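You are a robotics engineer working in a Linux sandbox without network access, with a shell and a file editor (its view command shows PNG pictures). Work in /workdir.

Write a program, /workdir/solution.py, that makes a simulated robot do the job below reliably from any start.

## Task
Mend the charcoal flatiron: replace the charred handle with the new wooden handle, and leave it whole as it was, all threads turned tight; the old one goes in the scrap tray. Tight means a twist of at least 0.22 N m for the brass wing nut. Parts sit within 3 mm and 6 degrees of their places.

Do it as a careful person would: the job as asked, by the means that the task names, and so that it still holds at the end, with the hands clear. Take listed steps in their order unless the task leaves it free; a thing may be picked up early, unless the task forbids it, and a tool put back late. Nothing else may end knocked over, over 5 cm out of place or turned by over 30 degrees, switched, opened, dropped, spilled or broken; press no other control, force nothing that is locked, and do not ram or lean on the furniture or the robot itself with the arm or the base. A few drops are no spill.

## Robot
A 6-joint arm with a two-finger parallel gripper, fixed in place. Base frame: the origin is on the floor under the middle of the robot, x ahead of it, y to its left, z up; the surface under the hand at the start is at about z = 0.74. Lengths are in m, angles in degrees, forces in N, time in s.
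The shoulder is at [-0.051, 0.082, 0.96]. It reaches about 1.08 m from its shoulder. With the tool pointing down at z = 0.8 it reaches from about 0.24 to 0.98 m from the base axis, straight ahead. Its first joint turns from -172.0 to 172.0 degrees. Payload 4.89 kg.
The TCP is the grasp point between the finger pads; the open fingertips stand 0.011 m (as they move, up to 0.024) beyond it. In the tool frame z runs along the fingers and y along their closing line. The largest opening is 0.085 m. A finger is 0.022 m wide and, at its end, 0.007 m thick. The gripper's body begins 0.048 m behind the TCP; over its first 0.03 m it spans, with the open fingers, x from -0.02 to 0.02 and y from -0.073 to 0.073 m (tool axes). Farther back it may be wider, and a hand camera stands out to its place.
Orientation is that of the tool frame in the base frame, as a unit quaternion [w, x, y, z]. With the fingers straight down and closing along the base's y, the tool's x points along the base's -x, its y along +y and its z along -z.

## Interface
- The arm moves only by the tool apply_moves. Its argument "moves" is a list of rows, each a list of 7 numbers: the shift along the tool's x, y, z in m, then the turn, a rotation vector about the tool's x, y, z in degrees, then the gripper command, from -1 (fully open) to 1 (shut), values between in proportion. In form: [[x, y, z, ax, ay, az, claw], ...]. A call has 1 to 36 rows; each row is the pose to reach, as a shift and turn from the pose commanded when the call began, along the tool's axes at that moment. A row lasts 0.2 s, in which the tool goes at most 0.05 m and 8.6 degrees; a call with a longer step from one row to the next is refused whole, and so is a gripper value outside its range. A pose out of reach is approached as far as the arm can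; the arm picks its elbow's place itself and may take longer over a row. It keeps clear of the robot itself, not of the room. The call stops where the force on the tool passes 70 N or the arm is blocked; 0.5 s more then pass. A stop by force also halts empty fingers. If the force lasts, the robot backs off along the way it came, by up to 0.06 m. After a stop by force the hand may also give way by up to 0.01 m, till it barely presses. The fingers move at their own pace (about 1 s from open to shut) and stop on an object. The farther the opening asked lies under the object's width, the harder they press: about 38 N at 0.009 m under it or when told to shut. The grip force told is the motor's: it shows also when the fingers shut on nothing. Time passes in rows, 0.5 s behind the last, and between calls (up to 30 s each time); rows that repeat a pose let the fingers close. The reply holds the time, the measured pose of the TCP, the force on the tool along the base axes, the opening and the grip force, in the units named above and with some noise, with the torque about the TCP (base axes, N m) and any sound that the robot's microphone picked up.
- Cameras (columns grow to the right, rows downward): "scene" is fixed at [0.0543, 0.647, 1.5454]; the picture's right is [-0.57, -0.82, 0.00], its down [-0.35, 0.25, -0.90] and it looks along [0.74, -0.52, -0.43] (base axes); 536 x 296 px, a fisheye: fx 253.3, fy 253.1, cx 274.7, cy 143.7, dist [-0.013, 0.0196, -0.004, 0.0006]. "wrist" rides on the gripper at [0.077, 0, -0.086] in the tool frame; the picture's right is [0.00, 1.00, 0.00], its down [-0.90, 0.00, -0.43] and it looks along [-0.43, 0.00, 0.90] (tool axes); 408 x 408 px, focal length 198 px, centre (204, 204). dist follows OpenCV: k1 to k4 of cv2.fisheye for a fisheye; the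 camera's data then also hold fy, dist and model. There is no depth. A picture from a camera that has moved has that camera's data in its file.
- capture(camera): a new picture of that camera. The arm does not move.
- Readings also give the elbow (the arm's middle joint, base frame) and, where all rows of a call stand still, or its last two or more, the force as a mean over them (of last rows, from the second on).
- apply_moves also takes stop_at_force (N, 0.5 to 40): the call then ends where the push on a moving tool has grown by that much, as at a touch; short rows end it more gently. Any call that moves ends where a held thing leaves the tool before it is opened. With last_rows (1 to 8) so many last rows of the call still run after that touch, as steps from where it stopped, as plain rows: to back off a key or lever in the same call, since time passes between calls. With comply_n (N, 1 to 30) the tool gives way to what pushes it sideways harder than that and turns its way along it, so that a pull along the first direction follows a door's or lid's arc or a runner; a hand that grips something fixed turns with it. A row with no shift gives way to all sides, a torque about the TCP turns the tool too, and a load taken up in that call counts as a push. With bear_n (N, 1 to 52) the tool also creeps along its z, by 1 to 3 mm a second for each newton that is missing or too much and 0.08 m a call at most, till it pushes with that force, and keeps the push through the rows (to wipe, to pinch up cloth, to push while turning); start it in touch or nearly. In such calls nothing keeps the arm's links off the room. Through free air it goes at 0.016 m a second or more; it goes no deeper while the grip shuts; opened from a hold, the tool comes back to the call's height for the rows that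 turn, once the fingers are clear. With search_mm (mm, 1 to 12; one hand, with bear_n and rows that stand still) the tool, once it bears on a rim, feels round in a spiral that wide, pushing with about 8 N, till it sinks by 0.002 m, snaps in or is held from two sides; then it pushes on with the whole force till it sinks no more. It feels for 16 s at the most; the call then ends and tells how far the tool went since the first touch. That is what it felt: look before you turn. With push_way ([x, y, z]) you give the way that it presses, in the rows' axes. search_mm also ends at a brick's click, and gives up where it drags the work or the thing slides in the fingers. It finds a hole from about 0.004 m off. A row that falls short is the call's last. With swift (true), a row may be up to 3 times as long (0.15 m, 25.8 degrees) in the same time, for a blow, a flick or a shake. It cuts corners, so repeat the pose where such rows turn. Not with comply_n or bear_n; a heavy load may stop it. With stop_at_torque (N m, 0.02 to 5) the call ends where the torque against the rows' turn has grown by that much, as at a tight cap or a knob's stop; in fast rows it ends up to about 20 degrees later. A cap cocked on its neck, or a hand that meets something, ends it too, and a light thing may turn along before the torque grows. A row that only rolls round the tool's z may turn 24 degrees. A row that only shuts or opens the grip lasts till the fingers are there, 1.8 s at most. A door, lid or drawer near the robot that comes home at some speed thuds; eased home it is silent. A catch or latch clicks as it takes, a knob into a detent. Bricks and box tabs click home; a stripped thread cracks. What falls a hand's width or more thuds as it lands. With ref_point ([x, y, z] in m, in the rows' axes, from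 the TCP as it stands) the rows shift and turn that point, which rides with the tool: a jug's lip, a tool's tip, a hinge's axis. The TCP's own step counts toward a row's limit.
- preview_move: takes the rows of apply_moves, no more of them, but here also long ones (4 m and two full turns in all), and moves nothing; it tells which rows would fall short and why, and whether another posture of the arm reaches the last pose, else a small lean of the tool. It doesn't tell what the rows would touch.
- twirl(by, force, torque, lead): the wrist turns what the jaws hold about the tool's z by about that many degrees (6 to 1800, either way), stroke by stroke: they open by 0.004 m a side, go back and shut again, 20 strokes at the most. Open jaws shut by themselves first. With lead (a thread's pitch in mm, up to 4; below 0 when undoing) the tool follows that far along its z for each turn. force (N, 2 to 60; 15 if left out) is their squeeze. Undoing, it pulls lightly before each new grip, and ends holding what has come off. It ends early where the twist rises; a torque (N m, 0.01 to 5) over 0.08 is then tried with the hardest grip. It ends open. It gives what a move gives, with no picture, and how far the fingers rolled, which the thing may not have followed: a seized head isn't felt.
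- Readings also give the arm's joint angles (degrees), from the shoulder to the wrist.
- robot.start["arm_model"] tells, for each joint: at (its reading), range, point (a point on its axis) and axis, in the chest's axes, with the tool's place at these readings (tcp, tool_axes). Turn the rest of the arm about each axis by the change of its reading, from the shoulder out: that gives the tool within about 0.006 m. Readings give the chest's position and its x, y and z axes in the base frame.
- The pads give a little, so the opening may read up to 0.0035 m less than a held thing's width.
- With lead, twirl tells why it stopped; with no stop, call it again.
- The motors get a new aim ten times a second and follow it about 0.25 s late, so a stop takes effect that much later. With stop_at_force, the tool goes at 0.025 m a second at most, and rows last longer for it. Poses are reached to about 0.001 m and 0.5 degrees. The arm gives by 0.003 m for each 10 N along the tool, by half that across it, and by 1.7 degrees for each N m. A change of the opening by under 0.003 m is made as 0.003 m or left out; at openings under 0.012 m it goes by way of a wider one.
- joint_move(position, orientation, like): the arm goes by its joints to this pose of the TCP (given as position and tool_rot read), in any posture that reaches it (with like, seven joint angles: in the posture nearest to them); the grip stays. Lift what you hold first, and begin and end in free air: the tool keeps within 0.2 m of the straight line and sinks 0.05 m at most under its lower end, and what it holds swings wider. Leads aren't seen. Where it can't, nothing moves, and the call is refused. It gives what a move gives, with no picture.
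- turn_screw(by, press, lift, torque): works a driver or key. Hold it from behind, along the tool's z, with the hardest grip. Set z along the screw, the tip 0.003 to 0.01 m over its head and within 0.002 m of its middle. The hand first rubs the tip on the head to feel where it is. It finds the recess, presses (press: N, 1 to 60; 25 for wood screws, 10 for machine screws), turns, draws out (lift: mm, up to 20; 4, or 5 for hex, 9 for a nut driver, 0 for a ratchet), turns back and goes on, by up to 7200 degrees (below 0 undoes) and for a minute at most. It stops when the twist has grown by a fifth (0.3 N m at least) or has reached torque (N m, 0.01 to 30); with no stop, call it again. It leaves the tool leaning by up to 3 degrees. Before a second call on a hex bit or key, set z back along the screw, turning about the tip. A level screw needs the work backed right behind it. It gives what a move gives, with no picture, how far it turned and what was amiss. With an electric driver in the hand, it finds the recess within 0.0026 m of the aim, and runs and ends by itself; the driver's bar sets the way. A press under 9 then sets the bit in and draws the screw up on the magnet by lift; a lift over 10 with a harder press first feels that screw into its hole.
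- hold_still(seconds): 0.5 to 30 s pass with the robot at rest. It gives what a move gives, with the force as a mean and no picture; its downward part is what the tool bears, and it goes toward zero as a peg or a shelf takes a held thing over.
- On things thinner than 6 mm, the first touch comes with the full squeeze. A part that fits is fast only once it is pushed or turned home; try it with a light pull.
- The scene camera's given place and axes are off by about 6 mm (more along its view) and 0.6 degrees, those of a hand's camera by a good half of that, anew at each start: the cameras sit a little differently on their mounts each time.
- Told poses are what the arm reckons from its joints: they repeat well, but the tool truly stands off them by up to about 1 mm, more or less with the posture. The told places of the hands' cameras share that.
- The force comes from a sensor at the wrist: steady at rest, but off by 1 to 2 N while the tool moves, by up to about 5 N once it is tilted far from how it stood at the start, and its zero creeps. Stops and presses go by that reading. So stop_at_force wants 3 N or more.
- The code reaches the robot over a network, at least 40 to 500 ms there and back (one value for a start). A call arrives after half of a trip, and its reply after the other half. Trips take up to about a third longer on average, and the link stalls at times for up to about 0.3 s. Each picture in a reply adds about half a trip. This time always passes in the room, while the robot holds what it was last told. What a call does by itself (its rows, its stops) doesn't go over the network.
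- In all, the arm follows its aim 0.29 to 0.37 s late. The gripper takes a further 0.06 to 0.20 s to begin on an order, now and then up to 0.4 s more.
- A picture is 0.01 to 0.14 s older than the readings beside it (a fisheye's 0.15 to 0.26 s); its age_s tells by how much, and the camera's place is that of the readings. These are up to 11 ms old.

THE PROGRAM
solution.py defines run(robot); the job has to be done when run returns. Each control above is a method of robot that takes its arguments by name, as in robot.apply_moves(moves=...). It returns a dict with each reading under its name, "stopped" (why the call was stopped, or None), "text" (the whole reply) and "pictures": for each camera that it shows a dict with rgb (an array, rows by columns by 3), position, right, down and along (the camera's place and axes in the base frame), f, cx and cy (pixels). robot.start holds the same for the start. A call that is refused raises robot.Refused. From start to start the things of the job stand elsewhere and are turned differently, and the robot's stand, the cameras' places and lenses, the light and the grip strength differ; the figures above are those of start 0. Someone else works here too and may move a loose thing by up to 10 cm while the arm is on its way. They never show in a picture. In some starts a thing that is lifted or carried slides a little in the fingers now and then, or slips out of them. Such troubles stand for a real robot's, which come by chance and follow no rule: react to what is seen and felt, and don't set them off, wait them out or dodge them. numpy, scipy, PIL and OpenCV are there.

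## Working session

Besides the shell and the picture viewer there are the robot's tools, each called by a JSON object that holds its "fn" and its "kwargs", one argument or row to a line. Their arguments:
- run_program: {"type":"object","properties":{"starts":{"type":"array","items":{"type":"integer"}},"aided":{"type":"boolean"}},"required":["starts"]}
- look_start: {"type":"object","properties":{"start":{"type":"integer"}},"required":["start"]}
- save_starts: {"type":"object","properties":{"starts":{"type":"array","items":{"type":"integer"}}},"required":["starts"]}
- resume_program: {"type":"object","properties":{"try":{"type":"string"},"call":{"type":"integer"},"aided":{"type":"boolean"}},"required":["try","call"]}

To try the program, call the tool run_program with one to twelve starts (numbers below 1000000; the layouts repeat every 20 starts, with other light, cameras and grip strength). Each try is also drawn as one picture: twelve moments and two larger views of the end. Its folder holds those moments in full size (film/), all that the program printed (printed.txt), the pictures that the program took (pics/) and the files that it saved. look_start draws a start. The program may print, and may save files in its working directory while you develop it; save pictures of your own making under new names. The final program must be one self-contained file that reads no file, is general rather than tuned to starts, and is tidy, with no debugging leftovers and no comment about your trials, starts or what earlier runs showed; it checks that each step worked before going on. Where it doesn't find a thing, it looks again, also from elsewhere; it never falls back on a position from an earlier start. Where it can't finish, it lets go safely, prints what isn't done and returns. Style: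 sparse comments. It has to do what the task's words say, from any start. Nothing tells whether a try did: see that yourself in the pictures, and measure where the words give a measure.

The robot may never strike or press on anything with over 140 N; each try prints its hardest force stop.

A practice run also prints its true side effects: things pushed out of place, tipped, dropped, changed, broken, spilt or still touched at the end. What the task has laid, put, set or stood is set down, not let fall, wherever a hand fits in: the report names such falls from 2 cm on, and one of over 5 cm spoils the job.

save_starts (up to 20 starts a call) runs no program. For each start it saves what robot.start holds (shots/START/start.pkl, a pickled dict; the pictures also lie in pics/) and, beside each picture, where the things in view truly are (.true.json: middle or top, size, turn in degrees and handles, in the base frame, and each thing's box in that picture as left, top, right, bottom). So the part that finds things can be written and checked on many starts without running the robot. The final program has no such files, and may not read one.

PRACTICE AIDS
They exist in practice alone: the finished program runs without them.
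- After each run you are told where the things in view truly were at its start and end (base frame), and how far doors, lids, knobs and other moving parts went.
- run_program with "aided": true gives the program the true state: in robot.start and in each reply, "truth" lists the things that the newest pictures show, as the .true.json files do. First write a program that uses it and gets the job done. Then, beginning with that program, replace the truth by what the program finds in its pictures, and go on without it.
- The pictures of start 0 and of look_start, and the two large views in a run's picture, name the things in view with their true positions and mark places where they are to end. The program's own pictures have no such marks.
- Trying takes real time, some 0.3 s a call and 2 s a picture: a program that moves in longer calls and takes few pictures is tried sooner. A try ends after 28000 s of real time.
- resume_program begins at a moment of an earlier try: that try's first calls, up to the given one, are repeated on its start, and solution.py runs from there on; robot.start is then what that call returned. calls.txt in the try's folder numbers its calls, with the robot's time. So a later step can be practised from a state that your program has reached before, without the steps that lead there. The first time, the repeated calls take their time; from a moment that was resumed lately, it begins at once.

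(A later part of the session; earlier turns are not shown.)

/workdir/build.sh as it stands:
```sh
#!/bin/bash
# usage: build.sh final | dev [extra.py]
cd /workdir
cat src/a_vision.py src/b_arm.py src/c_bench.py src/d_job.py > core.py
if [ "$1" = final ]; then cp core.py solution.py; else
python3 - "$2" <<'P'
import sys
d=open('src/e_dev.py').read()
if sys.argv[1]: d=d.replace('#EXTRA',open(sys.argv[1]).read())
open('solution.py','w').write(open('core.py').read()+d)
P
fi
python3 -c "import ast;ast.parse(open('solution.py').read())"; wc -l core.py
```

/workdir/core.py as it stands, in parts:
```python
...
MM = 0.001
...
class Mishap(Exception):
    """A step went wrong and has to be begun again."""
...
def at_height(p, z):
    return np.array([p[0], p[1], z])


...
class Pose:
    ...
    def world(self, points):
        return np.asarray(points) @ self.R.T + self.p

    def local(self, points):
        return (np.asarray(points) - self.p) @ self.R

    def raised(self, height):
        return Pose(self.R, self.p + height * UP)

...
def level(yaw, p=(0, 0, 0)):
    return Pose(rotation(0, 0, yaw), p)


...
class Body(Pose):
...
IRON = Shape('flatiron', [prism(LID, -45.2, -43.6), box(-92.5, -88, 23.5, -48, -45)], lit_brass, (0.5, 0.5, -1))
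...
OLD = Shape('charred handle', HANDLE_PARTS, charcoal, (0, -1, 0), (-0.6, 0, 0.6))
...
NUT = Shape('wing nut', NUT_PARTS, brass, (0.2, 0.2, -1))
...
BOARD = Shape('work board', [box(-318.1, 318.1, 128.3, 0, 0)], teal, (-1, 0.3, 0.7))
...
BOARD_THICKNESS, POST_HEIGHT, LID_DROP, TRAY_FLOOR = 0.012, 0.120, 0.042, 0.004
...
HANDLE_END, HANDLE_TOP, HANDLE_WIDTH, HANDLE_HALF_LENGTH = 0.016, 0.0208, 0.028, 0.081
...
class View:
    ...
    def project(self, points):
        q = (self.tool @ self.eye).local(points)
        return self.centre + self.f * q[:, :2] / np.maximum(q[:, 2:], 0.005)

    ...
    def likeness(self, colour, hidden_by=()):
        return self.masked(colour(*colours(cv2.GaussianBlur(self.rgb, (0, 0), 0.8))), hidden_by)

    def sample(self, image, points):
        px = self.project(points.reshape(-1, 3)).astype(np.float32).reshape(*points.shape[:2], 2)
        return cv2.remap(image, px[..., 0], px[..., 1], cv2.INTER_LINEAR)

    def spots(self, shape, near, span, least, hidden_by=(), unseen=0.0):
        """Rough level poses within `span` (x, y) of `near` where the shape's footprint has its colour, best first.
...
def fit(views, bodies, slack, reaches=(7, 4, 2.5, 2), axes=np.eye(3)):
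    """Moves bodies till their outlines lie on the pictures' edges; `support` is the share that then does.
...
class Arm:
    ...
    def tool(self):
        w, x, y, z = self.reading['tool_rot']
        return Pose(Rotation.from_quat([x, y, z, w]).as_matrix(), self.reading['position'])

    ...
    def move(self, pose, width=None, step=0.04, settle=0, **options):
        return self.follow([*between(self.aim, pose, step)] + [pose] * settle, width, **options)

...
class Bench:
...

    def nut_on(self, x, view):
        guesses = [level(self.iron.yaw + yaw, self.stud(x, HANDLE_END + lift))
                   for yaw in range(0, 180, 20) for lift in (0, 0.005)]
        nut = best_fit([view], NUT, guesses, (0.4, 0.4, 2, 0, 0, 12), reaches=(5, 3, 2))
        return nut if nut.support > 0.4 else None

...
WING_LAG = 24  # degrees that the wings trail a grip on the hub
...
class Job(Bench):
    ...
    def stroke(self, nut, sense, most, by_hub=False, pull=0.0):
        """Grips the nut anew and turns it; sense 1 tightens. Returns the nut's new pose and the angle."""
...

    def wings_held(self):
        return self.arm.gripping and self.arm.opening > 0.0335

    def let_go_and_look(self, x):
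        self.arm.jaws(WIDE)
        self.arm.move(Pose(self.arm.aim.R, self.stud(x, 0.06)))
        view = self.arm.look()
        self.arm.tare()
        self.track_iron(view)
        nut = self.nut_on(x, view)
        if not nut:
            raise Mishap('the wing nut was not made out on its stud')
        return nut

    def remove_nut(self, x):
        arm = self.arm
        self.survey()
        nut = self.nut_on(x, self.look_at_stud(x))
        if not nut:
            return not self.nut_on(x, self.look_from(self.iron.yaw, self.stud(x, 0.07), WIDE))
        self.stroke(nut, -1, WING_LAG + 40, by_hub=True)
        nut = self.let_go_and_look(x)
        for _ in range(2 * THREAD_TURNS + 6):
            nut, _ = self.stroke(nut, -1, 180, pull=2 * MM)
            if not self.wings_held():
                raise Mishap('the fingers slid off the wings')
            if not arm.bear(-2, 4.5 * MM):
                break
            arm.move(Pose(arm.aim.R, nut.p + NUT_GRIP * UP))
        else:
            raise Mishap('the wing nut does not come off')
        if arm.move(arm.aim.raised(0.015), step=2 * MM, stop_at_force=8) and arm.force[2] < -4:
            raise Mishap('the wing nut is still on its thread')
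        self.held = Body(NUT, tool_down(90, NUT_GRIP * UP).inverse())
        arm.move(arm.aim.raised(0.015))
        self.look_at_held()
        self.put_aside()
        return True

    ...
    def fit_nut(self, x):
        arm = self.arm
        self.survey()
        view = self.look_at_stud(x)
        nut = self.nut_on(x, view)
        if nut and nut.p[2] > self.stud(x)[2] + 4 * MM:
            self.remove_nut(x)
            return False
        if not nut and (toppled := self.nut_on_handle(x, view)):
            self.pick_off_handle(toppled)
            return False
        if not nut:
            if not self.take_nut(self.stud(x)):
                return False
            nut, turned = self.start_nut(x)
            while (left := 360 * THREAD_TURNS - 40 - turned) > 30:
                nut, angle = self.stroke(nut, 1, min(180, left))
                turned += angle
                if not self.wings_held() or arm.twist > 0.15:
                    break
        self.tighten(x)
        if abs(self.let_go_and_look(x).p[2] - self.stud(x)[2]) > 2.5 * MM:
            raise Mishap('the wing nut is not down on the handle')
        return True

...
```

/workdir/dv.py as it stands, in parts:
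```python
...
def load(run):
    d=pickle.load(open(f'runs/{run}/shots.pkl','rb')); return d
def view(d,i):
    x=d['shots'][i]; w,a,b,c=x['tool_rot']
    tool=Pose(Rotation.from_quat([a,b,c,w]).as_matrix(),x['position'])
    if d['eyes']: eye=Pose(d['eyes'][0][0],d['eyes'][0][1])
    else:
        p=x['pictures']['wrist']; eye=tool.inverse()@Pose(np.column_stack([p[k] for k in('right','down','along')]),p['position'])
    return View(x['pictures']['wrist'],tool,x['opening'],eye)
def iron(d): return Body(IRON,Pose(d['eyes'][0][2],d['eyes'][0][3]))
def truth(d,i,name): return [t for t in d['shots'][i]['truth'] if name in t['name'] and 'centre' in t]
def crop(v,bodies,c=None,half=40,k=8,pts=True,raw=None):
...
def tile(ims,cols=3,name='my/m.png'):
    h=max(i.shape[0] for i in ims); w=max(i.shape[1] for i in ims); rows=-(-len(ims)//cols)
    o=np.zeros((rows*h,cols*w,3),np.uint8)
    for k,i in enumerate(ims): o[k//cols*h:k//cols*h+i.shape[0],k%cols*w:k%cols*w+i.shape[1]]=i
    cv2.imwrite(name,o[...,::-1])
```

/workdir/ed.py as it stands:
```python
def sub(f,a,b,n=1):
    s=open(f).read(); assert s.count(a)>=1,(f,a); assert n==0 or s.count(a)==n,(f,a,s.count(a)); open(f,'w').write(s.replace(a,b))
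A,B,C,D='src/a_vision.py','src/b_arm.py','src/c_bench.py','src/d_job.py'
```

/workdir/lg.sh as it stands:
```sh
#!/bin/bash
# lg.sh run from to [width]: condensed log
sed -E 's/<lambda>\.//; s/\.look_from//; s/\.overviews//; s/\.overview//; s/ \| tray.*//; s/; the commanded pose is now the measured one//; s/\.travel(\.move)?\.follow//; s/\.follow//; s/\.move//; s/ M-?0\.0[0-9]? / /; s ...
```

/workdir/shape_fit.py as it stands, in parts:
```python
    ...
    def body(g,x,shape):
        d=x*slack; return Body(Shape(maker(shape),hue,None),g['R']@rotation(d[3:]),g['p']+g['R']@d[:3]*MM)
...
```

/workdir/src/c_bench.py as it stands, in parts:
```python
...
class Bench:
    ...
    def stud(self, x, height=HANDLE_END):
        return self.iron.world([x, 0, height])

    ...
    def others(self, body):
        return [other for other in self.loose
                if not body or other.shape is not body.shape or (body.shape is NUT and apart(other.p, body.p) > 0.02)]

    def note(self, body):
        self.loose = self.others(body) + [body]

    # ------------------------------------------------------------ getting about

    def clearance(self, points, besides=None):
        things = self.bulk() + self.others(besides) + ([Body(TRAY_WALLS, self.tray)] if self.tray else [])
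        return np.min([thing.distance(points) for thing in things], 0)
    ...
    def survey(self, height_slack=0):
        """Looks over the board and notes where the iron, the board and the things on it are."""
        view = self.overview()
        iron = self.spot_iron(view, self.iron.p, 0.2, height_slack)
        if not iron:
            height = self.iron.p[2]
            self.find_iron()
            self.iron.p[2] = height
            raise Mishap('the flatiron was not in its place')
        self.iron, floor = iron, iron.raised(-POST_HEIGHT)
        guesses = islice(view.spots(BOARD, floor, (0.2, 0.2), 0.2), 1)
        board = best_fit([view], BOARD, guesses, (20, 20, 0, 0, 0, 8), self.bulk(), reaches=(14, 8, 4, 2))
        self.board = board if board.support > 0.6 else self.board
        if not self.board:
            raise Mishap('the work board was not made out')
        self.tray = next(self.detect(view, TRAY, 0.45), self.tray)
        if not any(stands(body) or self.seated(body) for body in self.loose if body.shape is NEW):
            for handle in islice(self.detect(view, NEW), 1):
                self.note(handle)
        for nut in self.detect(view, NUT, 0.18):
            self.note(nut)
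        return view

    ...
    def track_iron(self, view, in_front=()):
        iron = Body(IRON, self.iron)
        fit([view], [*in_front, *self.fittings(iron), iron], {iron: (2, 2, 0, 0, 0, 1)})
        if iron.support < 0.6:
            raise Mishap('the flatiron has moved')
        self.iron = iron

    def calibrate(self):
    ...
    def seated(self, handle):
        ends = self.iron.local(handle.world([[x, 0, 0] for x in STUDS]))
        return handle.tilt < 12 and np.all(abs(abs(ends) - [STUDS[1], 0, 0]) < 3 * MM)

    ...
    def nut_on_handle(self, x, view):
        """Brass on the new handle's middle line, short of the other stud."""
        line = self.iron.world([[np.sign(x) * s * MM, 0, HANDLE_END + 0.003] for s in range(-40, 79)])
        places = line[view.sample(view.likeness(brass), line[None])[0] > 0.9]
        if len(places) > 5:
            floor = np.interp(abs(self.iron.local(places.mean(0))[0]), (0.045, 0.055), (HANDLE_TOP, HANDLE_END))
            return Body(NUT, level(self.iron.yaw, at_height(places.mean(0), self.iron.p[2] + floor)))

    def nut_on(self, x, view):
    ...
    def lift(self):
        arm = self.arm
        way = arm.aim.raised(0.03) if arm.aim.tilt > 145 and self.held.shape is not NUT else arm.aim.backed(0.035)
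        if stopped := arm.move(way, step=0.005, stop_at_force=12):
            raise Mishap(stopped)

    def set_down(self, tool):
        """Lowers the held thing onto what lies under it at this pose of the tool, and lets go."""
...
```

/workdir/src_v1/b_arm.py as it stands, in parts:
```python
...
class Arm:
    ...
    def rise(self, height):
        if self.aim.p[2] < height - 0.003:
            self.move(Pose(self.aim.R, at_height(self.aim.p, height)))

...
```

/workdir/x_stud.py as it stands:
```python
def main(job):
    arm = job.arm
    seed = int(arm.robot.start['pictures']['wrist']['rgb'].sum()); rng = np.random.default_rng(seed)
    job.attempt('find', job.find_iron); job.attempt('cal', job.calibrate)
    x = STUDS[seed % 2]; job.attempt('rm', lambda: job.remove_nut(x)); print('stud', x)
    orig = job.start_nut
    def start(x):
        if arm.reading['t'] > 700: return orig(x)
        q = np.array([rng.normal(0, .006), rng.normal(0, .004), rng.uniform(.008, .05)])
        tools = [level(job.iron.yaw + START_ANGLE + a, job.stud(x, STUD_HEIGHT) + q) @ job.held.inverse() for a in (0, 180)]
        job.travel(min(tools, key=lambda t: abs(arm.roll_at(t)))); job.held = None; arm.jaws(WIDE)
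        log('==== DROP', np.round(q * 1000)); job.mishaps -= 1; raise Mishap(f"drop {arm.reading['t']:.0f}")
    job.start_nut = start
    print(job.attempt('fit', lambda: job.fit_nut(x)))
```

```bash
cd /workdir; for r in 75 80; do echo == $r; ./lg.sh 023_start$r 1 1500 175 "DROP|fit wing|stroke|MISHAP|pick_off|tighten|lift" | grep -v "SHOT\|find_nut\|examine" | awk -F: '$1>150' | head -60; done
```

```text
== 75
155: fit wing nut p[749.5 101.9 759.8] y136.2 t97.0 s0.71 TRUE d[-0.3 -0.2 -0.4] y-44.0 t97
159: fit wing nut p[750.4 103.1 759.8] y137.4 t97.0 s0.60 TRUE d[0.4 1. -0.4] y-44.0 t97
163:#154 t345 take.lift p[756.7 110.2 808.9] y-131.0 l0.1 j129 F[0. 0.1 -0.4] o35.1 g30
180: fit wing nut p[645.6 345.5 887.8] y85.5 t0.0 s0.09 TRUE d[6.000e-01 1.375e+02 1.000e-01] y90.0 t0
189: fit wing nut p[754.9 97.7 751.6] y-8.4 t0.0 s0.73 TRUE d[-0.1 0.7 -0.1] y-7.0 t0
192: fit wing nut p[754.6 97.9 751.6] y-9.5 t0.0 s0.75 TRUE d[-0.4 0.9 -0.1] y-7.0 t0
196:#185 t404 take.lift p[754.6 97.9 815.3] y80.6 l0.1 j-84 F[-0.6 0.7 -0.4] o35.7 g25
201:==== DROP [-1. -1. 22.]
202:!!!! MISHAP fit_nut drop 411
212: fit wing nut p[645.9 345.2 891.7] y-63.2 t0.0 s0.70 TRUE d[0.9 1.2 -2. ] y-62.0 t0
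220: fit wing nut p[645.6 345.1 892.4] y-62.8 t0.0 s0.71 TRUE d[0.6 1.1 -1.3] y-62.0 t0
221:#204 t439 remove_nut.stroke p[641.8 344.6 920.8] y-0.2 l0.6 j19 F[-12.6 -2.4 2. ] M-0.85 o28.8 g30
226: fit wing nut p[645.9 344.1 892.2] y-58.9 t0.0 s0.67 TRUE d[0.9 1.1 -1.5] y-59.0 t0
227:#209 t449 remove_nut.stroke p[646.2 344.3 923. ] y-73.7 l0.3 j93 F[0.1 0.8 0.1] o26.4 g0 stopped in row 16: the held thing left the tool
228:!!!! MISHAP remove_nut stopped in row 16: the held thing left the tool
229:!!!! MISHAP fit_nut stopped in row 16: the held thing left the tool
239: fit wing nut p[645.9 343.9 892.4] y-67.9 t0.0 s0.78 TRUE d[0.9 0.9 -1.3] y-68.0 t0
247: fit wing nut p[645.6 344.1 892.4] y-69.1 t0.0 s0.71 TRUE d[0.6 1.1 -1.3] y-68.0 t0
248:#224 t479 remove_nut.stroke p[645. 342.5 921. ] y-8.3 l0.4 j27 F[-3. -1.3 1.1] M-1.65 o27.9 g30
253: fit wing nut p[645.5 343.2 892.4] y-56.1 t0.0 s0.67 TRUE d[0.5 1.2 -1.3] y-57.0 t0
254:#229 t488 remove_nut.stroke p[645.8 342.9 922.5] y-67.6 l0.1 j87 F[-0.4 0.6 -0.5] o26.1 g0 stopped in row 16: the held thing left the tool
255:!!!! MISHAP remove_nut stopped in row 16: the held thing left the tool
256:!!!! MISHAP fit_nut stopped in row 16: the held thing left the tool
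266: fit wing nut p[645.6 343.2 892.4] y-67.1 t0.0 s0.77 TRUE d[0.6 1.2 -1.3] y-65.0 t0
274: fit wing nut p[645.6 343.2 892.4] y-66.8 t0.0 s0.74 TRUE d[0.6 1.2 -1.3] y-65.0 t0
275:#244 t518 remove_nut.stroke p[642.6 343.6 921. ] y-4.2 l0.7 j23 F[-9.1 0.2 1.3] M-0.91 o27.9 g30
280: fit wing nut p[645.9 343.1 891.9] y-54.7 t0.0 s0.69 TRUE d[0.9 1.1 -1.8] y-57.0 t0
281:#249 t529 remove_nut.stroke p[645.6 342.8 921.9] y-66.3 l0.3 j85 F[-0.5 0.8 0.1] o26.1 g0 stopped in row 16: the held thing left the tool
282:!!!! MISHAP remove_nut stopped in row 16: the held thing left the tool
283:!!!! MISHAP fit_nut stopped in row 16: the held thing left the tool
293: fit wing nut p[645.8 343.1 892.5] y-66.8 t0.0 s0.74 TRUE d[0.8 1.1 -1.2] y-65.0 t0
301: fit wing nut p[645.5 343.2 892.3] y-65.5 t0.0 s0.72 TRUE d[0.5 1.2 -1.4] y-65.0 t0
302:#264 t559 remove_nut.stroke p[645. 341.2 920.7] y-4.4 l0.0 j23 F[-3.7 -3.9 0.5] M-1.58 o27.3 g30
307: fit wing nut p[645.5 341.7 892.5] y-50.5 t0.0 s0.66 TRUE d[0.5 0.7 -1.2] y-52.0 t0
308:#269 t568 remove_nut.stroke p[645.6 341.9 922.9] y-62.1 l0.3 j81 F[-0.2 0.4 0.1] o26.1 g0 stopped in row 16: the held thing left the tool
309:!!!! MISHAP remove_nut stopped in row 16: the held thing left the tool
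310:!!!! MISHAP fit_nut stopped in row 16: the held thing left the tool
320: fit wing nut p[646. 341.8 891.6] y-61.4 t0.0 s0.74 TRUE d[1. 0.8 -2.1] y-61.0 t0
322:#279 t586 tighten.let_go_and_look p[645.3 341.8 931.6] y8.8 l0.1 j10 F[-0.4 0.5 -0.2] o46.8 g0
325: fit wing nut p[645.8 341.9 891.8] y-62.2 t0.0 s0.73 TRUE d[0.8 0.9 -1.9] y-61.0 t0
326:#282 t592 tighten.stroke p[644.8 341.6 919.8] y107.8 l0.4 j-89 F[-4.6 -0.7 0.3] o15.6 g30
327:#283 t594 tighten.roll p[645. 341.6 919.8] y87.9 l0.3 j-69 F[-2. -0.1 -0.1] o15.6 g30
328:#284 t596 tighten.roll p[645.2 341.4 919.8] y68.0 l0.0 j-49 F[-0.7 0.6 0. ] o15.6 g30
329:#285 t598 tighten.roll p[645.7 341.6 919.8] y47.6 l0.1 j-29 F[0.2 0.4 -0.2] o15.6 g30
330:#286 t600 tighten.roll p[645.9 341.5 920.1] y27.9 l0.1 j-9 F[0. -0.2 -2. ] o15.3 g29
331:#287 t601 tighten.roll p[645.8 341.3 921.3] y7.7 l0.3 j11 F[0.9 -2. -0.3] o14.4 g30
332:#288 t602 tighten.roll p[645.7 341. 921.8] y-12.3 l0.4 j31 F[-0.1 -4.1 -2.2] o14.1 g29
333:#289 t604 tighten.roll p[645.8 340.7 921.8] y-32.0 l0.4 j51 F[-0.8 -4.5 -1.5] o14.1 g30
334:#290 t605 tighten.roll p[645.7 340.6 921.8] y-52.1 l0.5 j71 F[-1.4 -4.4 -2.2] o14.1 g30
335:#291 t607 tighten.roll p[645.3 340.5 921.8] y-72.3 l0.6 j91 F[-0.6 -4.2 -1.9] o13.5 g30
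336:#292 t608 tighten.roll p[645. 340.4 922. ] y-92.3 l0.5 j111 F[-2.1 -6.1 -1.6] o13.5 g30
337:#293 t610 tighten.roll p[644.8 340.5 922. ] y-112.0 l0.3 j131 F[-4.9 -5.8 -1. ] o13.5 g30
338:#294 t611 tighten.roll p[644.7 340.8 921.9] y-131.9 l0.6 j151 F[-4.8 -5.5 -3.4] o13.5 g30
339:#295 t612 tighten.roll p[644.5 340.9 921.9] y-149.4 l0.1 j168 F[-2.5 -3.4 -3.6] o13.5 g30
341:#297 t617 tighten.let_go_and_look p[645.1 341.8 931.3] y-149.4 l0.1 j168 F[-0.3 0.4 -0.4] o46.8 g0
344: fit wing nut p[644.6 341.3 891.7] y54.5 t0.0 s0.58 TRUE d[-0.4 0.3 -2. ] y53.0 t0
345:#300 t624 tighten.stroke p[644.9 341.3 920.1] y44.8 l0.1 j-26 F[0.3 0.2 0.3] o15.3 g30
346:#301 t625 tighten.roll p[644.8 341.5 920. ] y24.4 l0.0 j-6 F[-0.4 1. 0.2] o15.3 g30
347:#302 t627 tighten.roll p[644.8 341.6 920. ] y4.6 l0.1 j14 F[-0.5 1. 0.1] o15.3 g29
348:#303 t628 tighten.roll p[644.8 341.8 919.9] y-15.6 l0.1 j34 F[-0.2 1.1 0.3] o15.3 g30
== 80
158: fit wing nut p[253.2 536.2 759.7] y-153.1 t97.0 s0.56 TRUE d[-0.7 -0.4 -0.5] y23.0 t97
162: fit wing nut p[251.7 537.6 759.6] y-156.5 t97.0 s0.72 TRUE d[-1.7 1.1 -0.5] y23.0 t97
166:#157 t332 take.lift p[248. 546.8 808.5] y-68.5 l0.1 j126 F[0.1 -0.8 0.2] o35.1 g36
184: fit wing nut p[357.8 654.4 886.8] y-11.2 t0.0 s0.08 TRUE d[-136.2 -0.6 -0.9] y0.0 t0
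193: fit wing nut p[253.8 538.4 751.5] y10.1 t0.0 s0.68 TRUE d[-0.2 -0.6 -0.2] y11.0 t0
196: fit wing nut p[254.2 538.6 751.5] y10.7 t0.0 s0.78 TRUE d[0.2 -0.4 -0.2] y11.0 t0
200:#189 t390 take.lift p[254.5 538.5 815. ] y100.7 l0.0 j-44 F[0.4 -0.2 -0.8] o35.6 g30
204:==== DROP [-1. -1. 38.]
205:!!!! MISHAP fit_nut drop 396
214: fit wing nut p[357.4 654.8 892.4] y-149.8 t0.0 s0.77 TRUE d[-0.6 -0.2 -1.3] y30.0 t0
222: fit wing nut p[357.6 654.7 892.4] y-149.1 t0.0 s0.72 TRUE d[-0.4 -0.3 -1.3] y30.0 t0
223:#206 t420 remove_nut.stroke p[357.8 657.6 921.4] y94.1 l0.8 j-39 F[0.5 6.8 1.3] M-0.54 o23.1 g36
228: fit wing nut p[354.1 649.4 892.4] y-145.1 t0.0 s0.77 TRUE d[-0.9 0.4 -1.3] y35.0 t0
229:#211 t429 remove_nut.stroke p[354.4 650. 922.8] y17.7 l0.0 j37 F[0.4 0.1 0.1] o26.0 g0 stopped in row 16: the held thing left the tool
230:!!!! MISHAP remove_nut stopped in row 16: the held thing left the tool
231:!!!! MISHAP fit_nut stopped in row 16: the held thing left the tool
241: fit wing nut p[354.2 649.4 892.4] y-161.9 t0.0 s0.84 TRUE d[-0.8 0.4 -1.3] y17.0 t0
249: fit wing nut p[354.3 649.2 892.4] y-161.1 t0.0 s0.80 TRUE d[-0.7 0.2 -1.3] y17.0 t0
250:#226 t458 remove_nut.stroke p[354.2 649.2 920.7] y82.9 l0.1 j-28 F[0.4 0.2 0.1] o15.1 g36
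255: fit wing nut p[354.5 649.4 892.1] y-100.0 t0.0 s0.60 TRUE d[-0.5 0.4 -1.6] y81.0 t0
256:#231 t468 remove_nut.stroke p[354.6 649.7 923. ] y170.0 l0.2 j-115 F[0.2 0.5 0. ] o35.6 g30
263: fit wing nut p[352.1 650.6 927.6] y80.2 t6.4 s0.61 TRUE d[-1.9 0.4 -3.2] y-98.0 t9
264: fit wing nut p[351.4 650.6 927.4] y80.9 t10.3 s0.76 TRUE d[-1.9 0.3 -3.5] y-98.0 t9
283: fit wing nut p[354.3 649. 886.4] y177.6 t0.0 s0.10 TRUE d[-135.7 -12. -1.3] y5.0 t0
292: fit wing nut p[227.9 541.8 751.3] y90.2 t0.0 s0.68 TRUE d[-0.1 -0.2 -0.4] y-88.0 t0
295: fit wing nut p[227.9 542.3 751.3] y91.3 t0.0 s0.71 TRUE d[-0.1 0.3 -0.4] y-88.0 t0
299:#270 t535 take.lift p[227.7 542.2 814.8] y-178.6 l0.0 j-122 F[0.8 -0.4 -0.4] o35.6 g29
303:==== DROP [-1. 5. 13.]
304:!!!! MISHAP fit_nut drop 541
314: fit wing nut p[354.8 649.2 886.1] y178.6 t0.0 s0.12 TRUE d[-135.2 -11.8 -1.6] y5.0 t0
323: fit wing nut p[314.5 802.5 747.7] y-125.7 t97.0 s0.53 TRUE d[-0.2 0.6 -0.4] y-128.0 t97
327: fit wing nut p[312.8 802.6 747.7] y-125.5 t97.0 s0.59 TRUE d[-1.9 0.7 -0.4] y-128.0 t97
331:!!!! MISHAP fit_nut the fingers missed the wing nut
341: fit wing nut p[354.4 649.2 886.2] y176.5 t0.0 s0.09 TRUE d[-135.6 -11.8 -1.5] y5.0 t0
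350: fit wing nut p[313.9 804.1 747.9] y-135.3 t97.0 s0.50 TRUE d[0.2 -0.6 -0.3] y-136.0 t97
353: fit wing nut p[312. 805.4 747.8] y-132.9 t97.0 s0.71 TRUE d[-2. 0.5 -0.3] y-136.0 t97
357:#321 t633 take.lift p[304.8 811.4 796.9] y-41.0 l0.1 j105 F[0.4 -1.1 -0.1] o35.1 g35
377: fit wing nut p[354.1 649. 886.4] y-4.4 t0.0 s0.08 TRUE d[-135.9 -12. -1.3] y5.0 t0
386: fit wing nut p[180.5 537. 751.4] y45.6 t0.0 s0.72 TRUE d[-0.5 -1. -0.3] y-134.0 t0
389: fit wing nut p[180.8 537.4 751.4] y46.1 t0.0 s0.81 TRUE d[-0.2 -0.6 -0.3] y-134.0 t0
393:#355 t697 take.lift p[181.2 537.5 814.8] y136.0 l0.1 j-73 F[0.3 -0.1 -0.3] o35.6 g29
397:==== DROP [-2. -0. 20.]
398:!!!! MISHAP fit_nut drop 703
408: fit wing nut p[354.2 649. 892.6] y-144.5 t0.0 s0.77 TRUE d[-0.8 -0. -1.1] y-146.0 t0
416: fit wing nut p[354.4 649.4 892.6] y-144.7 t0.0 s0.83 TRUE d[-0.6 0.4 -1.1] y-146.0 t0
417:#373 t729 remove_nut.stroke p[356.7 648.1 921.2] y97.1 l0.2 j-42 F[5.7 -2.1 1.2] M-1.34 o24.7 g36
421:!!!! MISHAP track_iron the flatiron has moved
423:!!!! MISHAP remove_nut the flatiron has moved
424:!!!! MISHAP fit_nut the flatiron has moved
432:!!!! MISHAP survey the flatiron was not in its place
434:!!!! MISHAP fit_nut the flatiron was not in its place
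443: fit wing nut p[356.8 648.1 892.2] y-125.2 t0.0 s0.87 TRUE d[-1.2 0.1 -1.5] y-127.0 t0
451: fit wing nut p[357. 648.1 892.5] y-125.8 t0.0 s0.87 TRUE d[-1. 0.1 -1.2] y-127.0 t0
452:#401 t770 remove_nut.stroke p[356.7 650.6 921. ] y117.6 l0.6 j-63 F[0.5 7. 0.5] M-0.53 o23.1 g36
457: fit wing nut p[357.1 641.5 893.2] y-120.1 t0.0 s0.73 TRUE d[-0.9 0.5 -0.5] y-121.0 t0
458:#406 t779 remove_nut.stroke p[357.5 641.8 923.8] y42.6 l0.1 j12 F[0.9 -0.1 0. ] o26.0 g0 stopped in row 16: the held thing left the tool
459:!!!! MISHAP remove_nut stopped in row 16: the held thing left the tool
460:!!!! MISHAP fit_nut stopped in row 16: the held thing left the tool
470: fit wing nut p[357.2 641.8 892.2] y-136.0 t0.0 s0.83 TRUE d[-0.8 0.8 -1.5] y-136.0 t0
478: fit wing nut p[357.2 641.3 892.9] y-135.3 t0.0 s0.85 TRUE d[-0.8 0.3 -0.8] y-136.0 t0
```

```bash
cd /workdir && ./lg.sh 023_start77 1 1500 165 "DROP|fit wing|stroke|MISHAP|pick_off|lift|take.jaws|free_nut.take" | grep -v "SHOT\|find_nut\|examine" | awk -F: '$1>110' | head -64; n=$(grep -n "==== DROP" runs/023_start78/log.txt | tail -1 | cut -d: -f1); ./lg.sh 023_start78 $n $((n+14)) 160; for r in 72 73 74 76 79 81; do echo == $r; ./lg.sh 023_start$r 1 1500 150 "DROP|pick_off|remove_nut.stroke" | awk -F: '$1>110' | head -14; done
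```

```text
119: fit wing nut p[344.9 704.8 892.8] y-150.0 t0.0 s0.72 TRUE d[0.9 -0.2 -0.9] y29.0 t0
127: fit wing nut p[345.2 704.8 892.9] y-148.8 t0.0 s0.71 TRUE d[1.2 -0.2 -0.8] y29.0 t0
128:#119 t266 remove_nut.stroke p[349.9 706.1 920.7] y94.5 l0.6 j-37 F[8.8 8.3 0.4] M-0.41 o23.9 g37
133: fit wing nut p[346.2 697. 892.4] y-153.3 t0.0 s0.67 TRUE d[0.2 0. -1.3] y27.0 t0
134:#124 t276 remove_nut.stroke p[346.1 696.8 922.6] y9.3 l0.1 j48 F[0.5 -0.5 -0.2] o25.6 g0 stopped in row 16: the held thing left the tool
135:!!!! MISHAP remove_nut stopped in row 16: the held thing left the tool
136:!!!! MISHAP fit_nut stopped in row 16: the held thing left the tool
146: fit wing nut p[346.4 697.4 891.7] y-169.0 t0.0 s0.81 TRUE d[0.4 0.4 -2. ] y12.0 t0
154: fit wing nut p[346. 697.2 891.7] y-168.4 t0.0 s0.75 TRUE d[0. 0.2 -2. ] y12.0 t0
155:#139 t307 remove_nut.stroke p[345.8 697.3 920.1] y75.4 l0.1 j-18 F[0.1 0.1 0.1] o15.5 g37
160: fit wing nut p[346. 697.2 891.7] y-106.1 t0.0 s0.79 TRUE d[1. 0.2 -2. ] y76.0 t0
161:#144 t317 remove_nut.stroke p[345.8 697.1 922. ] y163.9 l0.1 j-106 F[0.4 -0. -0.3] o35.7 g30
168: fit wing nut p[344.6 697.8 927.7] y75.2 t0.5 s0.76 TRUE d[-0.3 0.8 -3. ] y-105.0 t1
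169: fit wing nut p[344. 698. 926.8] y75.2 t0.6 s0.77 TRUE d[-0.9 1. -3.9] y-105.0 t1
188: fit wing nut p[346.6 696.9 886.1] y-45.7 t0.0 s0.08 TRUE d[136.6 -7.1 -1.6] y-3.0 t0
198: fit wing nut p[151.4 595.1 751.5] y119.6 t0.0 s0.70 TRUE d[0.4 -0.9 -0.2] y-60.0 t0
202: fit wing nut p[151.5 596. 751.5] y120.1 t0.0 s0.71 TRUE d[0.5 -0. -0.2] y-60.0 t0
205:#184 t388 take.jaws p[151.1 596. 780.1] y-150.0 l0.2 j-142 F[0.3 -0.1 0.7] o35.7 g29
206:#185 t391 take.lift p[150.9 595.8 814.7] y-150.0 l0.2 j-142 F[0.4 -0.1 -0.6] o35.7 g30
210:==== DROP [9. 4. 45.]
211:!!!! MISHAP fit_nut drop 399
220: fit wing nut p[346.3 696.6 885.7] y-51.5 t0.0 s0.10 TRUE d[-31.7 -7.4 129. ] y42.0 t158
229:#203 t422 free_nut.take p[279.4 681.7 960.1] y82.1 l14.8 j-22 F[1. 0.5 -1.3] o85.3 g0
230:#204 t426 free_nut.take p[346.3 685.2 962.1] y-2.0 l3.9 j60 F[-0.2 0.4 -0.4] o56.5 g0
231:#205 t429 free_nut.take p[368.9 685.7 924.9] y-30.3 l71.8 j38 F[1.3 1. -0.1] M0.14 o56.5 g0
232:#206 t430 free_nut.take p[368.9 686.1 865. ] y-30.0 l71.9 j38 F[1.2 0.9 0.7] M0.15 o56.5 g0
233:#207 t434 free_nut.take p[327.4 710.4 849.6] y-30.3 l71.9 j43 F[2. 0.5 0.5] M0.14 o56.5 g0
234:#208 t436 fit_nut.take.jaws p[327.8 710.5 849.7] y-28.6 l72.1 j42 F[2.4 1.2 0.8] M0.23 o25.2 g26
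235:#209 t438 fit_nut.take.lift p[329.3 709.1 849.7] y-29.2 l72.1 j42 F[2.8 -1.3 1.9] M0.25 o23.9 g27 stopped in row 4: force
236:!!!! MISHAP fit_nut stopped in row 4: the force on the tool changed by as much as was asked; the commanded pose now lies on the row's line, as far along as the t
237:#210 t439 withdraw.lift p[329.4 708.8 849.7] y-30.0 l72.4 j41 F[1.5 0.3 1.3] M0.52 o23.5 g27 stopped in row 3: force
238:#211 t440 withdraw.lift p[329.5 708.1 849.8] y-30.8 l72.3 j42 F[-0.7 -1.4 3.9] M0.22 o23.5 g26 stopped in row 3: force
239:#212 t441 withdraw.lift p[329.1 706.3 849.3] y-32.6 l72.4 j42 F[0.1 -5. 0.2] o17.6 g29 stopped in row 2: force
253: fit wing nut p[347.1 696.4 888.1] y178.3 t0.0 s0.13 TRUE d[136.1 -8.6 0.4] y-4.0 t0
262:#232 t477 free_nut.take p[270.2 683.1 960.3] y51.9 l15.1 j11 F[-0.1 0. -1.2] o85.3 g0
263:#233 t481 free_nut.take p[308.8 708.2 925.2] y-0.3 l0.1 j61 F[0.1 -0.2 -0.1] o56.5 g0
264:#234 t482 free_nut.take p[308.8 708.4 906. ] y-0.2 l0.2 j61 F[0. 0.2 0.1] o56.5 g0
265:#235 t485 free_nut.take p[308.7 708.3 855.8] y-0.2 l0.2 j61 F[0.7 -0.2 0.7] o56.5 g0
266:#236 t488 fit_nut.take.jaws p[310.6 703.8 856.7] y-0.2 l0.4 j60 F[2.9 -10.9 3. ] o27.5 g25
267:#237 t489 fit_nut.take.lift p[310.7 704.2 856.9] y0.1 l0.5 j60 F[1.7 -0.8 -0.4] o27.5 g25 stopped in row 4: force
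268:!!!! MISHAP fit_nut stopped in row 4: the force on the tool changed by as much as was asked; the commanded pose now lies on the row's line, as far along as the t
269:#238 t490 withdraw.lift p[310.4 703.9 857.9] y0.1 l0.4 j60 F[-0.8 -3.2 -4.1] o27.5 g25 stopped in row 4: force
270:#239 t492 withdraw.lift p[310.3 703.9 858.1] y0.1 l0.3 j60 F[-0.2 -2.7 -5.1] o27.5 g25 stopped in row 3: force
271:#240 t493 withdraw.lift p[310.2 703.7 858.7] y0.1 l0.3 j60 F[-0.9 -3.4 -5.9] o27.5 g25 stopped in row 4: force
285: fit wing nut p[349.5 702.9 885.5] y-47.5 t0.0 s0.10 TRUE d[1.365e+02 -1.000e-01 -2.200e+00] y0.0 t0
299:!!!! MISHAP fit_nut the fingers do not fit round the wing nut
309: fit wing nut p[349.7 702.4 885.7] y-47.5 t0.0 s0.10 TRUE d[136.7 -0.6 -2. ] y0.0 t0
318:#280 t559 free_nut.take p[283.3 683.9 959.7] y84.8 l15.0 j-25 F[0.5 0.5 -1. ] o85.3 g0
319:#281 t563 free_nut.take p[351.5 696.4 932.2] y4.9 l2.9 j53 F[-0.1 0. -0.6] o56.1 g0
320:#282 t566 free_nut.take p[368.7 699.4 925.3] y-14.5 l71.6 j25 F[1.1 0. 1.1] o56.1 g0
321:#283 t567 free_nut.take p[367.8 699.8 864.8] y-14.4 l72.3 j24 F[1.3 0.4 1.5] o56.1 g0
322:#284 t570 free_nut.take p[323.4 711.7 850.5] y-14.5 l72.2 j27 F[3.8 -2.5 3.1] o56.1 g0
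323:#285 t573 fit_nut.take.jaws p[323.3 712. 850.3] y-14.6 l72.1 j27 F[5.9 -0.3 3.1] M0.25 o26.9 g25
324:#286 t574 fit_nut.take.lift p[324.5 710.5 850.3] y-14.9 l71.9 j27 F[1.9 -1.1 1.4] M0.41 o26.0 g26 stopped in row 4: force
325:!!!! MISHAP fit_nut stopped in row 4: the force on the tool changed by as much as was asked; the commanded pose now lies on the row's line, as far along as the t
326:#287 t576 withdraw.lift p[324.6 710.4 850.4] y-14.5 l71.8 j27 F[0.5 -0.3 1.3] M0.19 o26.0 g26 stopped in row 3: force
327:#288 t577 withdraw.lift p[324.7 710.3 850.2] y-15.0 l71.7 j27 F[0. -1.8 1.4] M0.43 o26.0 g26 stopped in row 3: force
328:#289 t578 withdraw.lift p[325.3 710.2 850.3] y-15.0 l71.7 j27 F[1. -2.6 1.8] M0.24 o25.6 g26 stopped in row 4: force
341: fit wing nut p[350.4 702.6 887.1] y-56.1 t0.0 s0.13 TRUE d[136.4 -1.4 -0.6] y0.0 t0
350:!!!! MISHAP fit_nut the fingers do not fit round the wing nut
360: fit wing nut p[350.7 702.5 887.5] y-10.9 t0.0 s0.12 TRUE d[136.7 -1.5 -0.2] y0.0 t0
369:#323 t639 free_nut.take p[276.1 684.9 960.1] y59.6 l15.1 j2 F[0. 0.5 -0.9] o84.8 g0
370:#324 t644 free_nut.take p[372.1 694.6 937.7] y-15.3 l59.8 j38 F[1. 0.7 1.1] o56.1 g0
371:#325 t646 free_nut.take p[372.2 694.8 878.3] y-15.1 l60.0 j38 F[0.8 0.8 1.3] o56.1 g0
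115:==== DROP [-5. 1. 27.]
116:!!!! MISHAP fit_nut drop 248
117:#111 t250 withdraw.jaws p[539.1 705.4 950.8] y118.4 l0.2 j-72 F[0.3 0.1 0.2] o47.6 g0
118:#112 t252 withdraw p[539.1 705.3 1001.1] y118.4 l0.2 j-72 F[0.5 0. -0.2] o47.6 g0
119:#113 t255 fit_nut.survey p[476.3 673.8 1039.4] y90.3 l0.1 j-42 F[0.3 0. 0. ] o85.3 g0
123:#116 t260 fit_nut.look_at_stud p[544.8 704.5 942.2] y90.3 l0.1 j-44 F[-0.2 -0.3 0.2] o47.2 g0
124:#118 SHOT 18 fit_nut.look_at_stud.look
126: fit wing nut p[544.8 704.5 887.8] y-105.0 t0.0 s0.23 TRUE d[6.8 -9.5 -2.9] y37.0 t40
127:#119 t264 find_nut.survey p[476.8 674.6 1040.3] y90.3 l0.1 j-42 F[0.3 -0.3 -0.2] o85.3 g0
== 72
128:#119 t244 remove_nut.stroke p[408.6 657. 921.3] y91.0 l0.5 j-40 F[0.7 7.1 -0.1] M-0.78 o30.5 g31
134:#124 t255 remove_nut.stroke p[406. 650.2 923.3] y122.2 l0.0 j-71 F[-0.4 -0.4 -0.2] o34.7 g30
181:==== DROP [-2. 3. 34.]
248:==== DROP [-3. -5. 26.]
396:==== DROP [-2. 2. 29.]
== 73
174:==== DROP [-2. 3. 35.]
329:==== DROP [5. 1. 23.]
== 74
268:==== DROP [-6. 1. 29.]
334:==== DROP [5. -0. 34.]
== 76
202:==== DROP [6. -4. 15.]
324:==== DROP [-1. -7. 18.]
== 79
120:#112 t240 pick_off_handle.take p[308.7 703.9 962.2] y90.4 l0.2 j-30 F[0.3 0.5 0.3] o47.3 g0
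121:#113 t244 pick_off_handle.take p[320. 704.8 964. ] y0.3 l0.2 j59 F[-0.3 0.2 0.5] o56.3 g0
122:#114 t247 pick_off_handle.take p[319.7 705.4 914.1] y0.3 l0.2 j59 F[0.2 0.1 0.6] o56.3 g0
130:#122 t265 fit_nut.pick_off_handle.touch.bear p[227.2 594.6 776.7] y0.3 l0.3 j61 F[0.3 -0.5 2.9] o17.7 g31
132:#124 t268 fit_nut.pick_off_handle.let_go.jaws p[227.1 594.5 775.8] y0.3 l0.3 j61 F[0.3 0.4 1.2] o47.3 g0
161:==== DROP [2. -4. 25.]
329:==== DROP [5. 1. 37.]
340:#314 t615 pick_off_handle.take p[308.8 704.9 962. ] y90.4 l0.2 j-30 F[0. 0.7 -0.5] o47.3 g0
341:#315 t619 pick_off_handle.take p[318.4 705.2 964.4] y0.0 l0.1 j60 F[0.1 0.5 0. ] o56.3 g0
342:#316 t622 pick_off_handle.take p[318.6 705.3 914.5] y0.1 l0.1 j60 F[-0.2 1. 0.1] o56.3 g0
350:#324 t640 fit_nut.pick_off_handle.touch.bear p[227.1 595.3 777.3] y0.1 l0.2 j62 F[-0.1 0.8 3.1] o14.8 g30
352:#326 t642 fit_nut.pick_off_handle.let_go.jaws p[226.8 595.3 776.2] y0.1 l0.2 j62 F[-0. 0.9 1. ] o46.7 g0
383:==== DROP [-9. 0. 39.]
== 81
206:==== DROP [-0. 1. 14.]
```

```bash
cd /workdir && cat > v4.py <<'E'
from dv import *
import glob
ims=[]
for r in sorted(glob.glob('runs/023_*'))+sorted(glob.glob('runs/019_*')):
    d=load(r[5:]); I=iron(d); out=[]
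    for i,x in enumerate(d['shots']):
        if not x['tag'].startswith('fit_nut.look_at_stud'): continue
        v=view(d,i); I2=Body(IRON,I); fit([v],[Body(OLD,I),I2],{I2:(4,4,0,0,0,3)})
        if I2.support<.6: continue
        s=np.sign(I2.local(v.tool.p)[0]); im=v.likeness(brass)
        g=I2.world([[[s*a*MM,y*MM,HANDLE_END+.003] for a in range(-40,77)] for y in (-6,-3,0,3,6)])
        n=(v.sample(im,g)>.9).sum(1)
        T=[t for t in truth(d,i,'nut') if t['centre'][2]>.88 and s*I2.local(t['centre'])[0]>-.04]
        out.append((i,n.tolist(),T[0]['tilt'] if T else None))
        if T and T[0]['tilt']>10 and len(ims)<4 and (r[-2:]!='78' or i<20): ims.append(crop(v,[],c=v.project(np.array([T[0]['centre']]))[0],half=50,k=4))
    print(r[5:],[o for o in out if sum(o[1]) or o[2] is not None][:5],len(out))
tile(ims,3)
E
python3 v4.py
```

```text
023_start72 [(18, [12, 11, 15, 11, 0], 0)] 12
023_start73 [] 16
023_start74 [] 13
023_start75 [(35, [0, 11, 16, 13, 12], 0), (40, [0, 11, 16, 12, 14], 0), (45, [0, 10, 16, 13, 15], 0), (50, [0, 11, 16, 13, 13], 0), (55, [0, 10, 16, 14, 16], 0)] 10
023_start76 [] 9
023_start77 [(18, [15, 14, 22, 10, 3], 0), (23, [23, 16, 15, 10, 4], 0)] 10
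023_start78 [(18, [24, 14, 0, 0, 0], 40), (39, [24, 14, 0, 0, 0], 40), (60, [24, 18, 0, 0, 0], 40), (81, [23, 14, 0, 0, 0], 40), (102, [24, 15, 0, 0, 0], 40)] 11
023_start79 [(18, [7, 18, 18, 15, 15], 38), (56, [19, 19, 18, 17, 17], 37), (104, [10, 7, 7, 13, 11], 0)] 16
023_start80 [(35, [12, 13, 15, 10, 0], 0), (40, [17, 15, 14, 9, 0], 0), (70, [13, 13, 15, 11, 0], 0)] 11
023_start81 [(36, [0, 12, 16, 12, 13], 0)] 4
019_start40 [] 0
019_start41 [] 0
019_start42 [] 0
019_start43 [] 0
019_start44 [] 0
019_start45 [] 0
019_start46 [] 0
019_start47 [] 0
019_start48 [] 0
019_start49 [] 0
```

View /workdir/my/m.png

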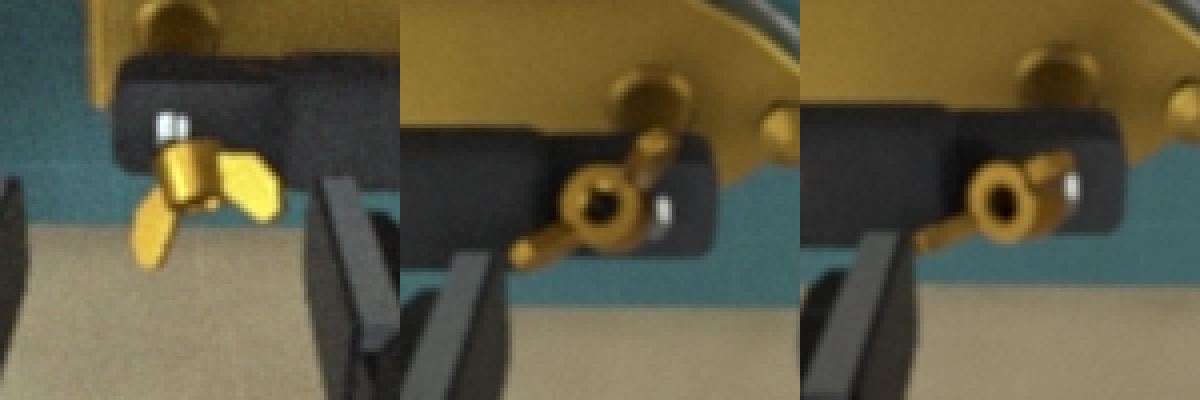

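```bash
cd /workdir && sed -i "s/if not x\['tag'\].startswith('fit_nut.look_at_stud')/if 'fit_nut.look_at_stud' not in x['tag']/; s/sorted(glob.glob('runs\/023_\*'))+//; s/^tile.*//" v4.py && python3 v4.py; cat > e4.py <<'E'
from ed import *
sub(C,'''        """Brass on the new handle's middle line, short of the other stud."""
        line = self.iron.world([[np.sign(x) * s * MM, 0, HANDLE_END + 0.003] for s in range(-40, 79)])
        places = line[view.sample(view.likeness(brass), line[None])[0] > 0.9]
        if len(places) > 5:
            floor = np.interp(abs(self.iron.local(places.mean(0))[0]), (0.045, 0.055), (HANDLE_TOP, HANDLE_END))
            return Body(NUT, level(self.iron.yaw, at_height(places.mean(0), self.iron.p[2] + floor)))
''','''        """Brass on top of the new handle, short of the other stud."""
        top = self.iron.world(MM * np.array([[(np.sign(x) * s, y, 20) for s in range(-40, 77)] for y in (-5, 0, 5)]))
        places = top[view.sample(view.likeness(brass), top) > 0.9]
        if len(places) > 10:
            return Body(NUT, level(self.iron.yaw, places.mean(0)).raised(2 * MM))
''')
sub(C,'''    def note(self, body):
        self.loose = self.others(body) + [body]
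''','''    def note(self, body):
        self.loose = self.others(body) + [body]

    def note_iron(self, iron):
        self.loose = [Body(body.shape, iron) if self.seated(body) else body for body in self.loose]
        self.iron = iron
''')
sub(C,"""        self.iron, floor = iron, iron.raised(-POST_HEIGHT)
        guesses = islice(view.spots(BOARD, floor, (0.2, 0.2), 0.2), 1)
""","""        self.note_iron(iron)
        guesses = islice(view.spots(BOARD, iron.raised(-POST_HEIGHT), (0.2, 0.2), 0.2), 1)
""")
sub(C,"""            raise Mishap('the flatiron has moved')
        self.iron = iron
""","""            raise Mishap('the flatiron has moved')
        self.note_iron(iron)
""")
sub(C,"""        if stopped := arm.move(way, step=0.005, stop_at_force=12):
            raise Mishap(stopped)
""","""        if stopped := arm.move(way, step=0.005, stop_at_force=12):
            self.held = None
            raise Mishap(stopped)
""")
sub(D,"""        self.stroke(nut, -1, WING_LAG + 40, by_hub=True)
""","""        if self.rise(nut) < 2 * MM:
            self.stroke(nut, -1, WING_LAG + 40, by_hub=True)
        else:  # one that has fallen back on its stud jams unless it is first turned in
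            self.stroke(nut, 1, 90)
""")
sub(D,"nut and nut.p[2] > self.stud(x)[2] + 4 * MM","nut and self.rise(nut) > 4 * MM")
sub(D,"abs(self.let_go_and_look(x).p[2] - self.stud(x)[2]) > 2.5 * MM","abs(self.rise(self.let_go_and_look(x))) > 2.5 * MM")
sub(D,"""    def wings_held(self):""","""    def rise(self, nut):
        return nut.p[2] - self.iron.p[2] - HANDLE_END

    def wings_held(self):""")
E
python3 e4.py; ./build.sh dev; grep -h -A3 "remove_nut.look_at_stud.look" runs/019_*/log.txt runs/02[23]_*/log.txt | grep "fit wing" | sed -E 's/.*p\[ *[-0-9.]+ +[-0-9.]+ +([0-9.]+) *\].*/\1/' | sort -n | tr '\n' ' '; grep -n "flatiron has moved\|not in its place\|calibrate" src/c_bench.py | head
```

```text
019_start40 [] 2
019_start41 [] 2
019_start42 [] 2
019_start43 [] 2
019_start44 [] 2
019_start45 [] 2
019_start46 [] 0
019_start47 [] 3
019_start48 [] 2
019_start49 [] 2
1402 core.py
886. 886.5 886.6 886.9 886.9 887.1 887.1 887.2 887.2 887.2 887.3 887.3 887.4 887.5 887.5 887.5 887.5 887.6 887.6 887.6 887.6 887.6 887.6 887.7 887.7 887.7 887.7 887.9 887.9 887.9 887.9 888. 888.1 888.1 888.1 888.2 888.6 891.7 892.3 892.4 892.4 892.4 892.4 892.4 892.5 892.6 892.9 892.9 893.1 232:            raise Mishap('the flatiron was not in its place')
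264:            raise Mishap('the flatiron has moved')
267:    def calibrate(self):
```

```bash
cd /workdir && grep -h -B6 "not made out on its stud" runs/023_start7[59]/log.txt | cut -c1-190; grep -h -A3 "let_go_and_look.look" runs/019_*/log.txt runs/02[23]_*/log.txt | grep "fit wing" | sed -E 's/.* s([0-9.]+).*/\1/' | sort -n | head -20| tr '\n' ' '
```

```text
#450 t872 fit_nut.tighten.roll p[644.6 341.2 917.4] y-103.8 l0.3 j123 F[0.1 0.3 3.2] M0.55 o14.1 g30
#451 t874 fit_nut.let_go_and_look.jaws p[644.7 341.2 916.6] y-104.8 l0.3 j124 F[-0.3  0.7  0.6] M0.01 o46.8 g0
#452 t876 fit_nut.let_go_and_look.move.follow p[643.9 341.6 931.4] y-104.8 l0.3 j124 F[-0.3  0.9 -0.3] M-0.02 o46.8 g0
#454 SHOT 68 fit_nut.let_go_and_look.look
      iron flatiron p[654.9 274.6 871.6] y-81.1 t0.0 s0.73  TRUE d[0.  1.  2.8] y99.0 t0 | tray scrap tray p[651.5 507.2 751.6] y90.1 t0.0 s0.00
      fit wing nut p[644.2 341.8 888. ] y-77.2 t0.0 s0.38  TRUE d[0.2 0.8 0.3] y-79.0 t0
!!!! MISHAP fit_nut the wing nut was not made out on its stud
--
#568 t1117 fit_nut.stroke p[309.3 704.9 918. ] y-21.7 l3.2 j81 F[-0.5 -0.4  0. ] M-0.03 o36.0 g30
#569 t1119 fit_nut.tighten.let_go_and_look.jaws p[309.3 705.  918.1] y-21.7 l3.2 j81 F[-0.2  0.7 -0.2] M0.01 o47.3 g0
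#570 t1120 fit_nut.tighten.let_go_and_look.move.follow p[308.5 705.7 932.2] y-21.7 l3.2 j81 F[ 0.2  1.3 -0.3] M-0.01 o47.3 g0
#572 SHOT 102 fit_nut.tighten.let_go_and_look.look
      iron flatiron p[377.2 705.6 872.3] y-180.0 t0.0 s0.94  TRUE d[0.4 0.6 3.5] y0.0 t0 | tray scrap tray p[608.8 701.1 752.3] y-179.8 t0.0 s0.00
      fit wing nut p[309.  705.4 887.3] y-100.4 t0.0 s0.38  TRUE d[ 1.   0.4 -0.4] y75.0 t0
!!!! MISHAP fit_nut the wing nut was not made out on its stud
0.38 0.38 0.47 0.52 0.53 0.53 0.54 0.54 0.54 0.55 0.56 0.56 0.56 0.57 0.57 0.57 0.57 0.58 0.58 0.58 
```

```bash
cd /workdir && python3 - <<'E'
from ed import *
sub(C,"    def nut_on(self, x, view):","    def nut_on(self, x, view, least=0.4):")
sub(C,"nut if nut.support > 0.4 else None","nut if nut.support > least else None")
sub(D,"""        nut = self.nut_on(x, view)
        if not nut:
            raise""","""        nut = self.nut_on(x, view, 0.25)
        if not nut:
            raise""")
E
sed -i 's/q = np.array(\[rng.normal(0, .006), rng.normal(0, .004), rng.uniform(.008, .05)\])/q = np.array([rng.normal(0, .003), rng.normal(0, .0012), rng.uniform(.004, .035)])/; s/> 700/> 620/' x_stud.py; ./build.sh dev x_stud.py
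```

```text
1402 core.py
```

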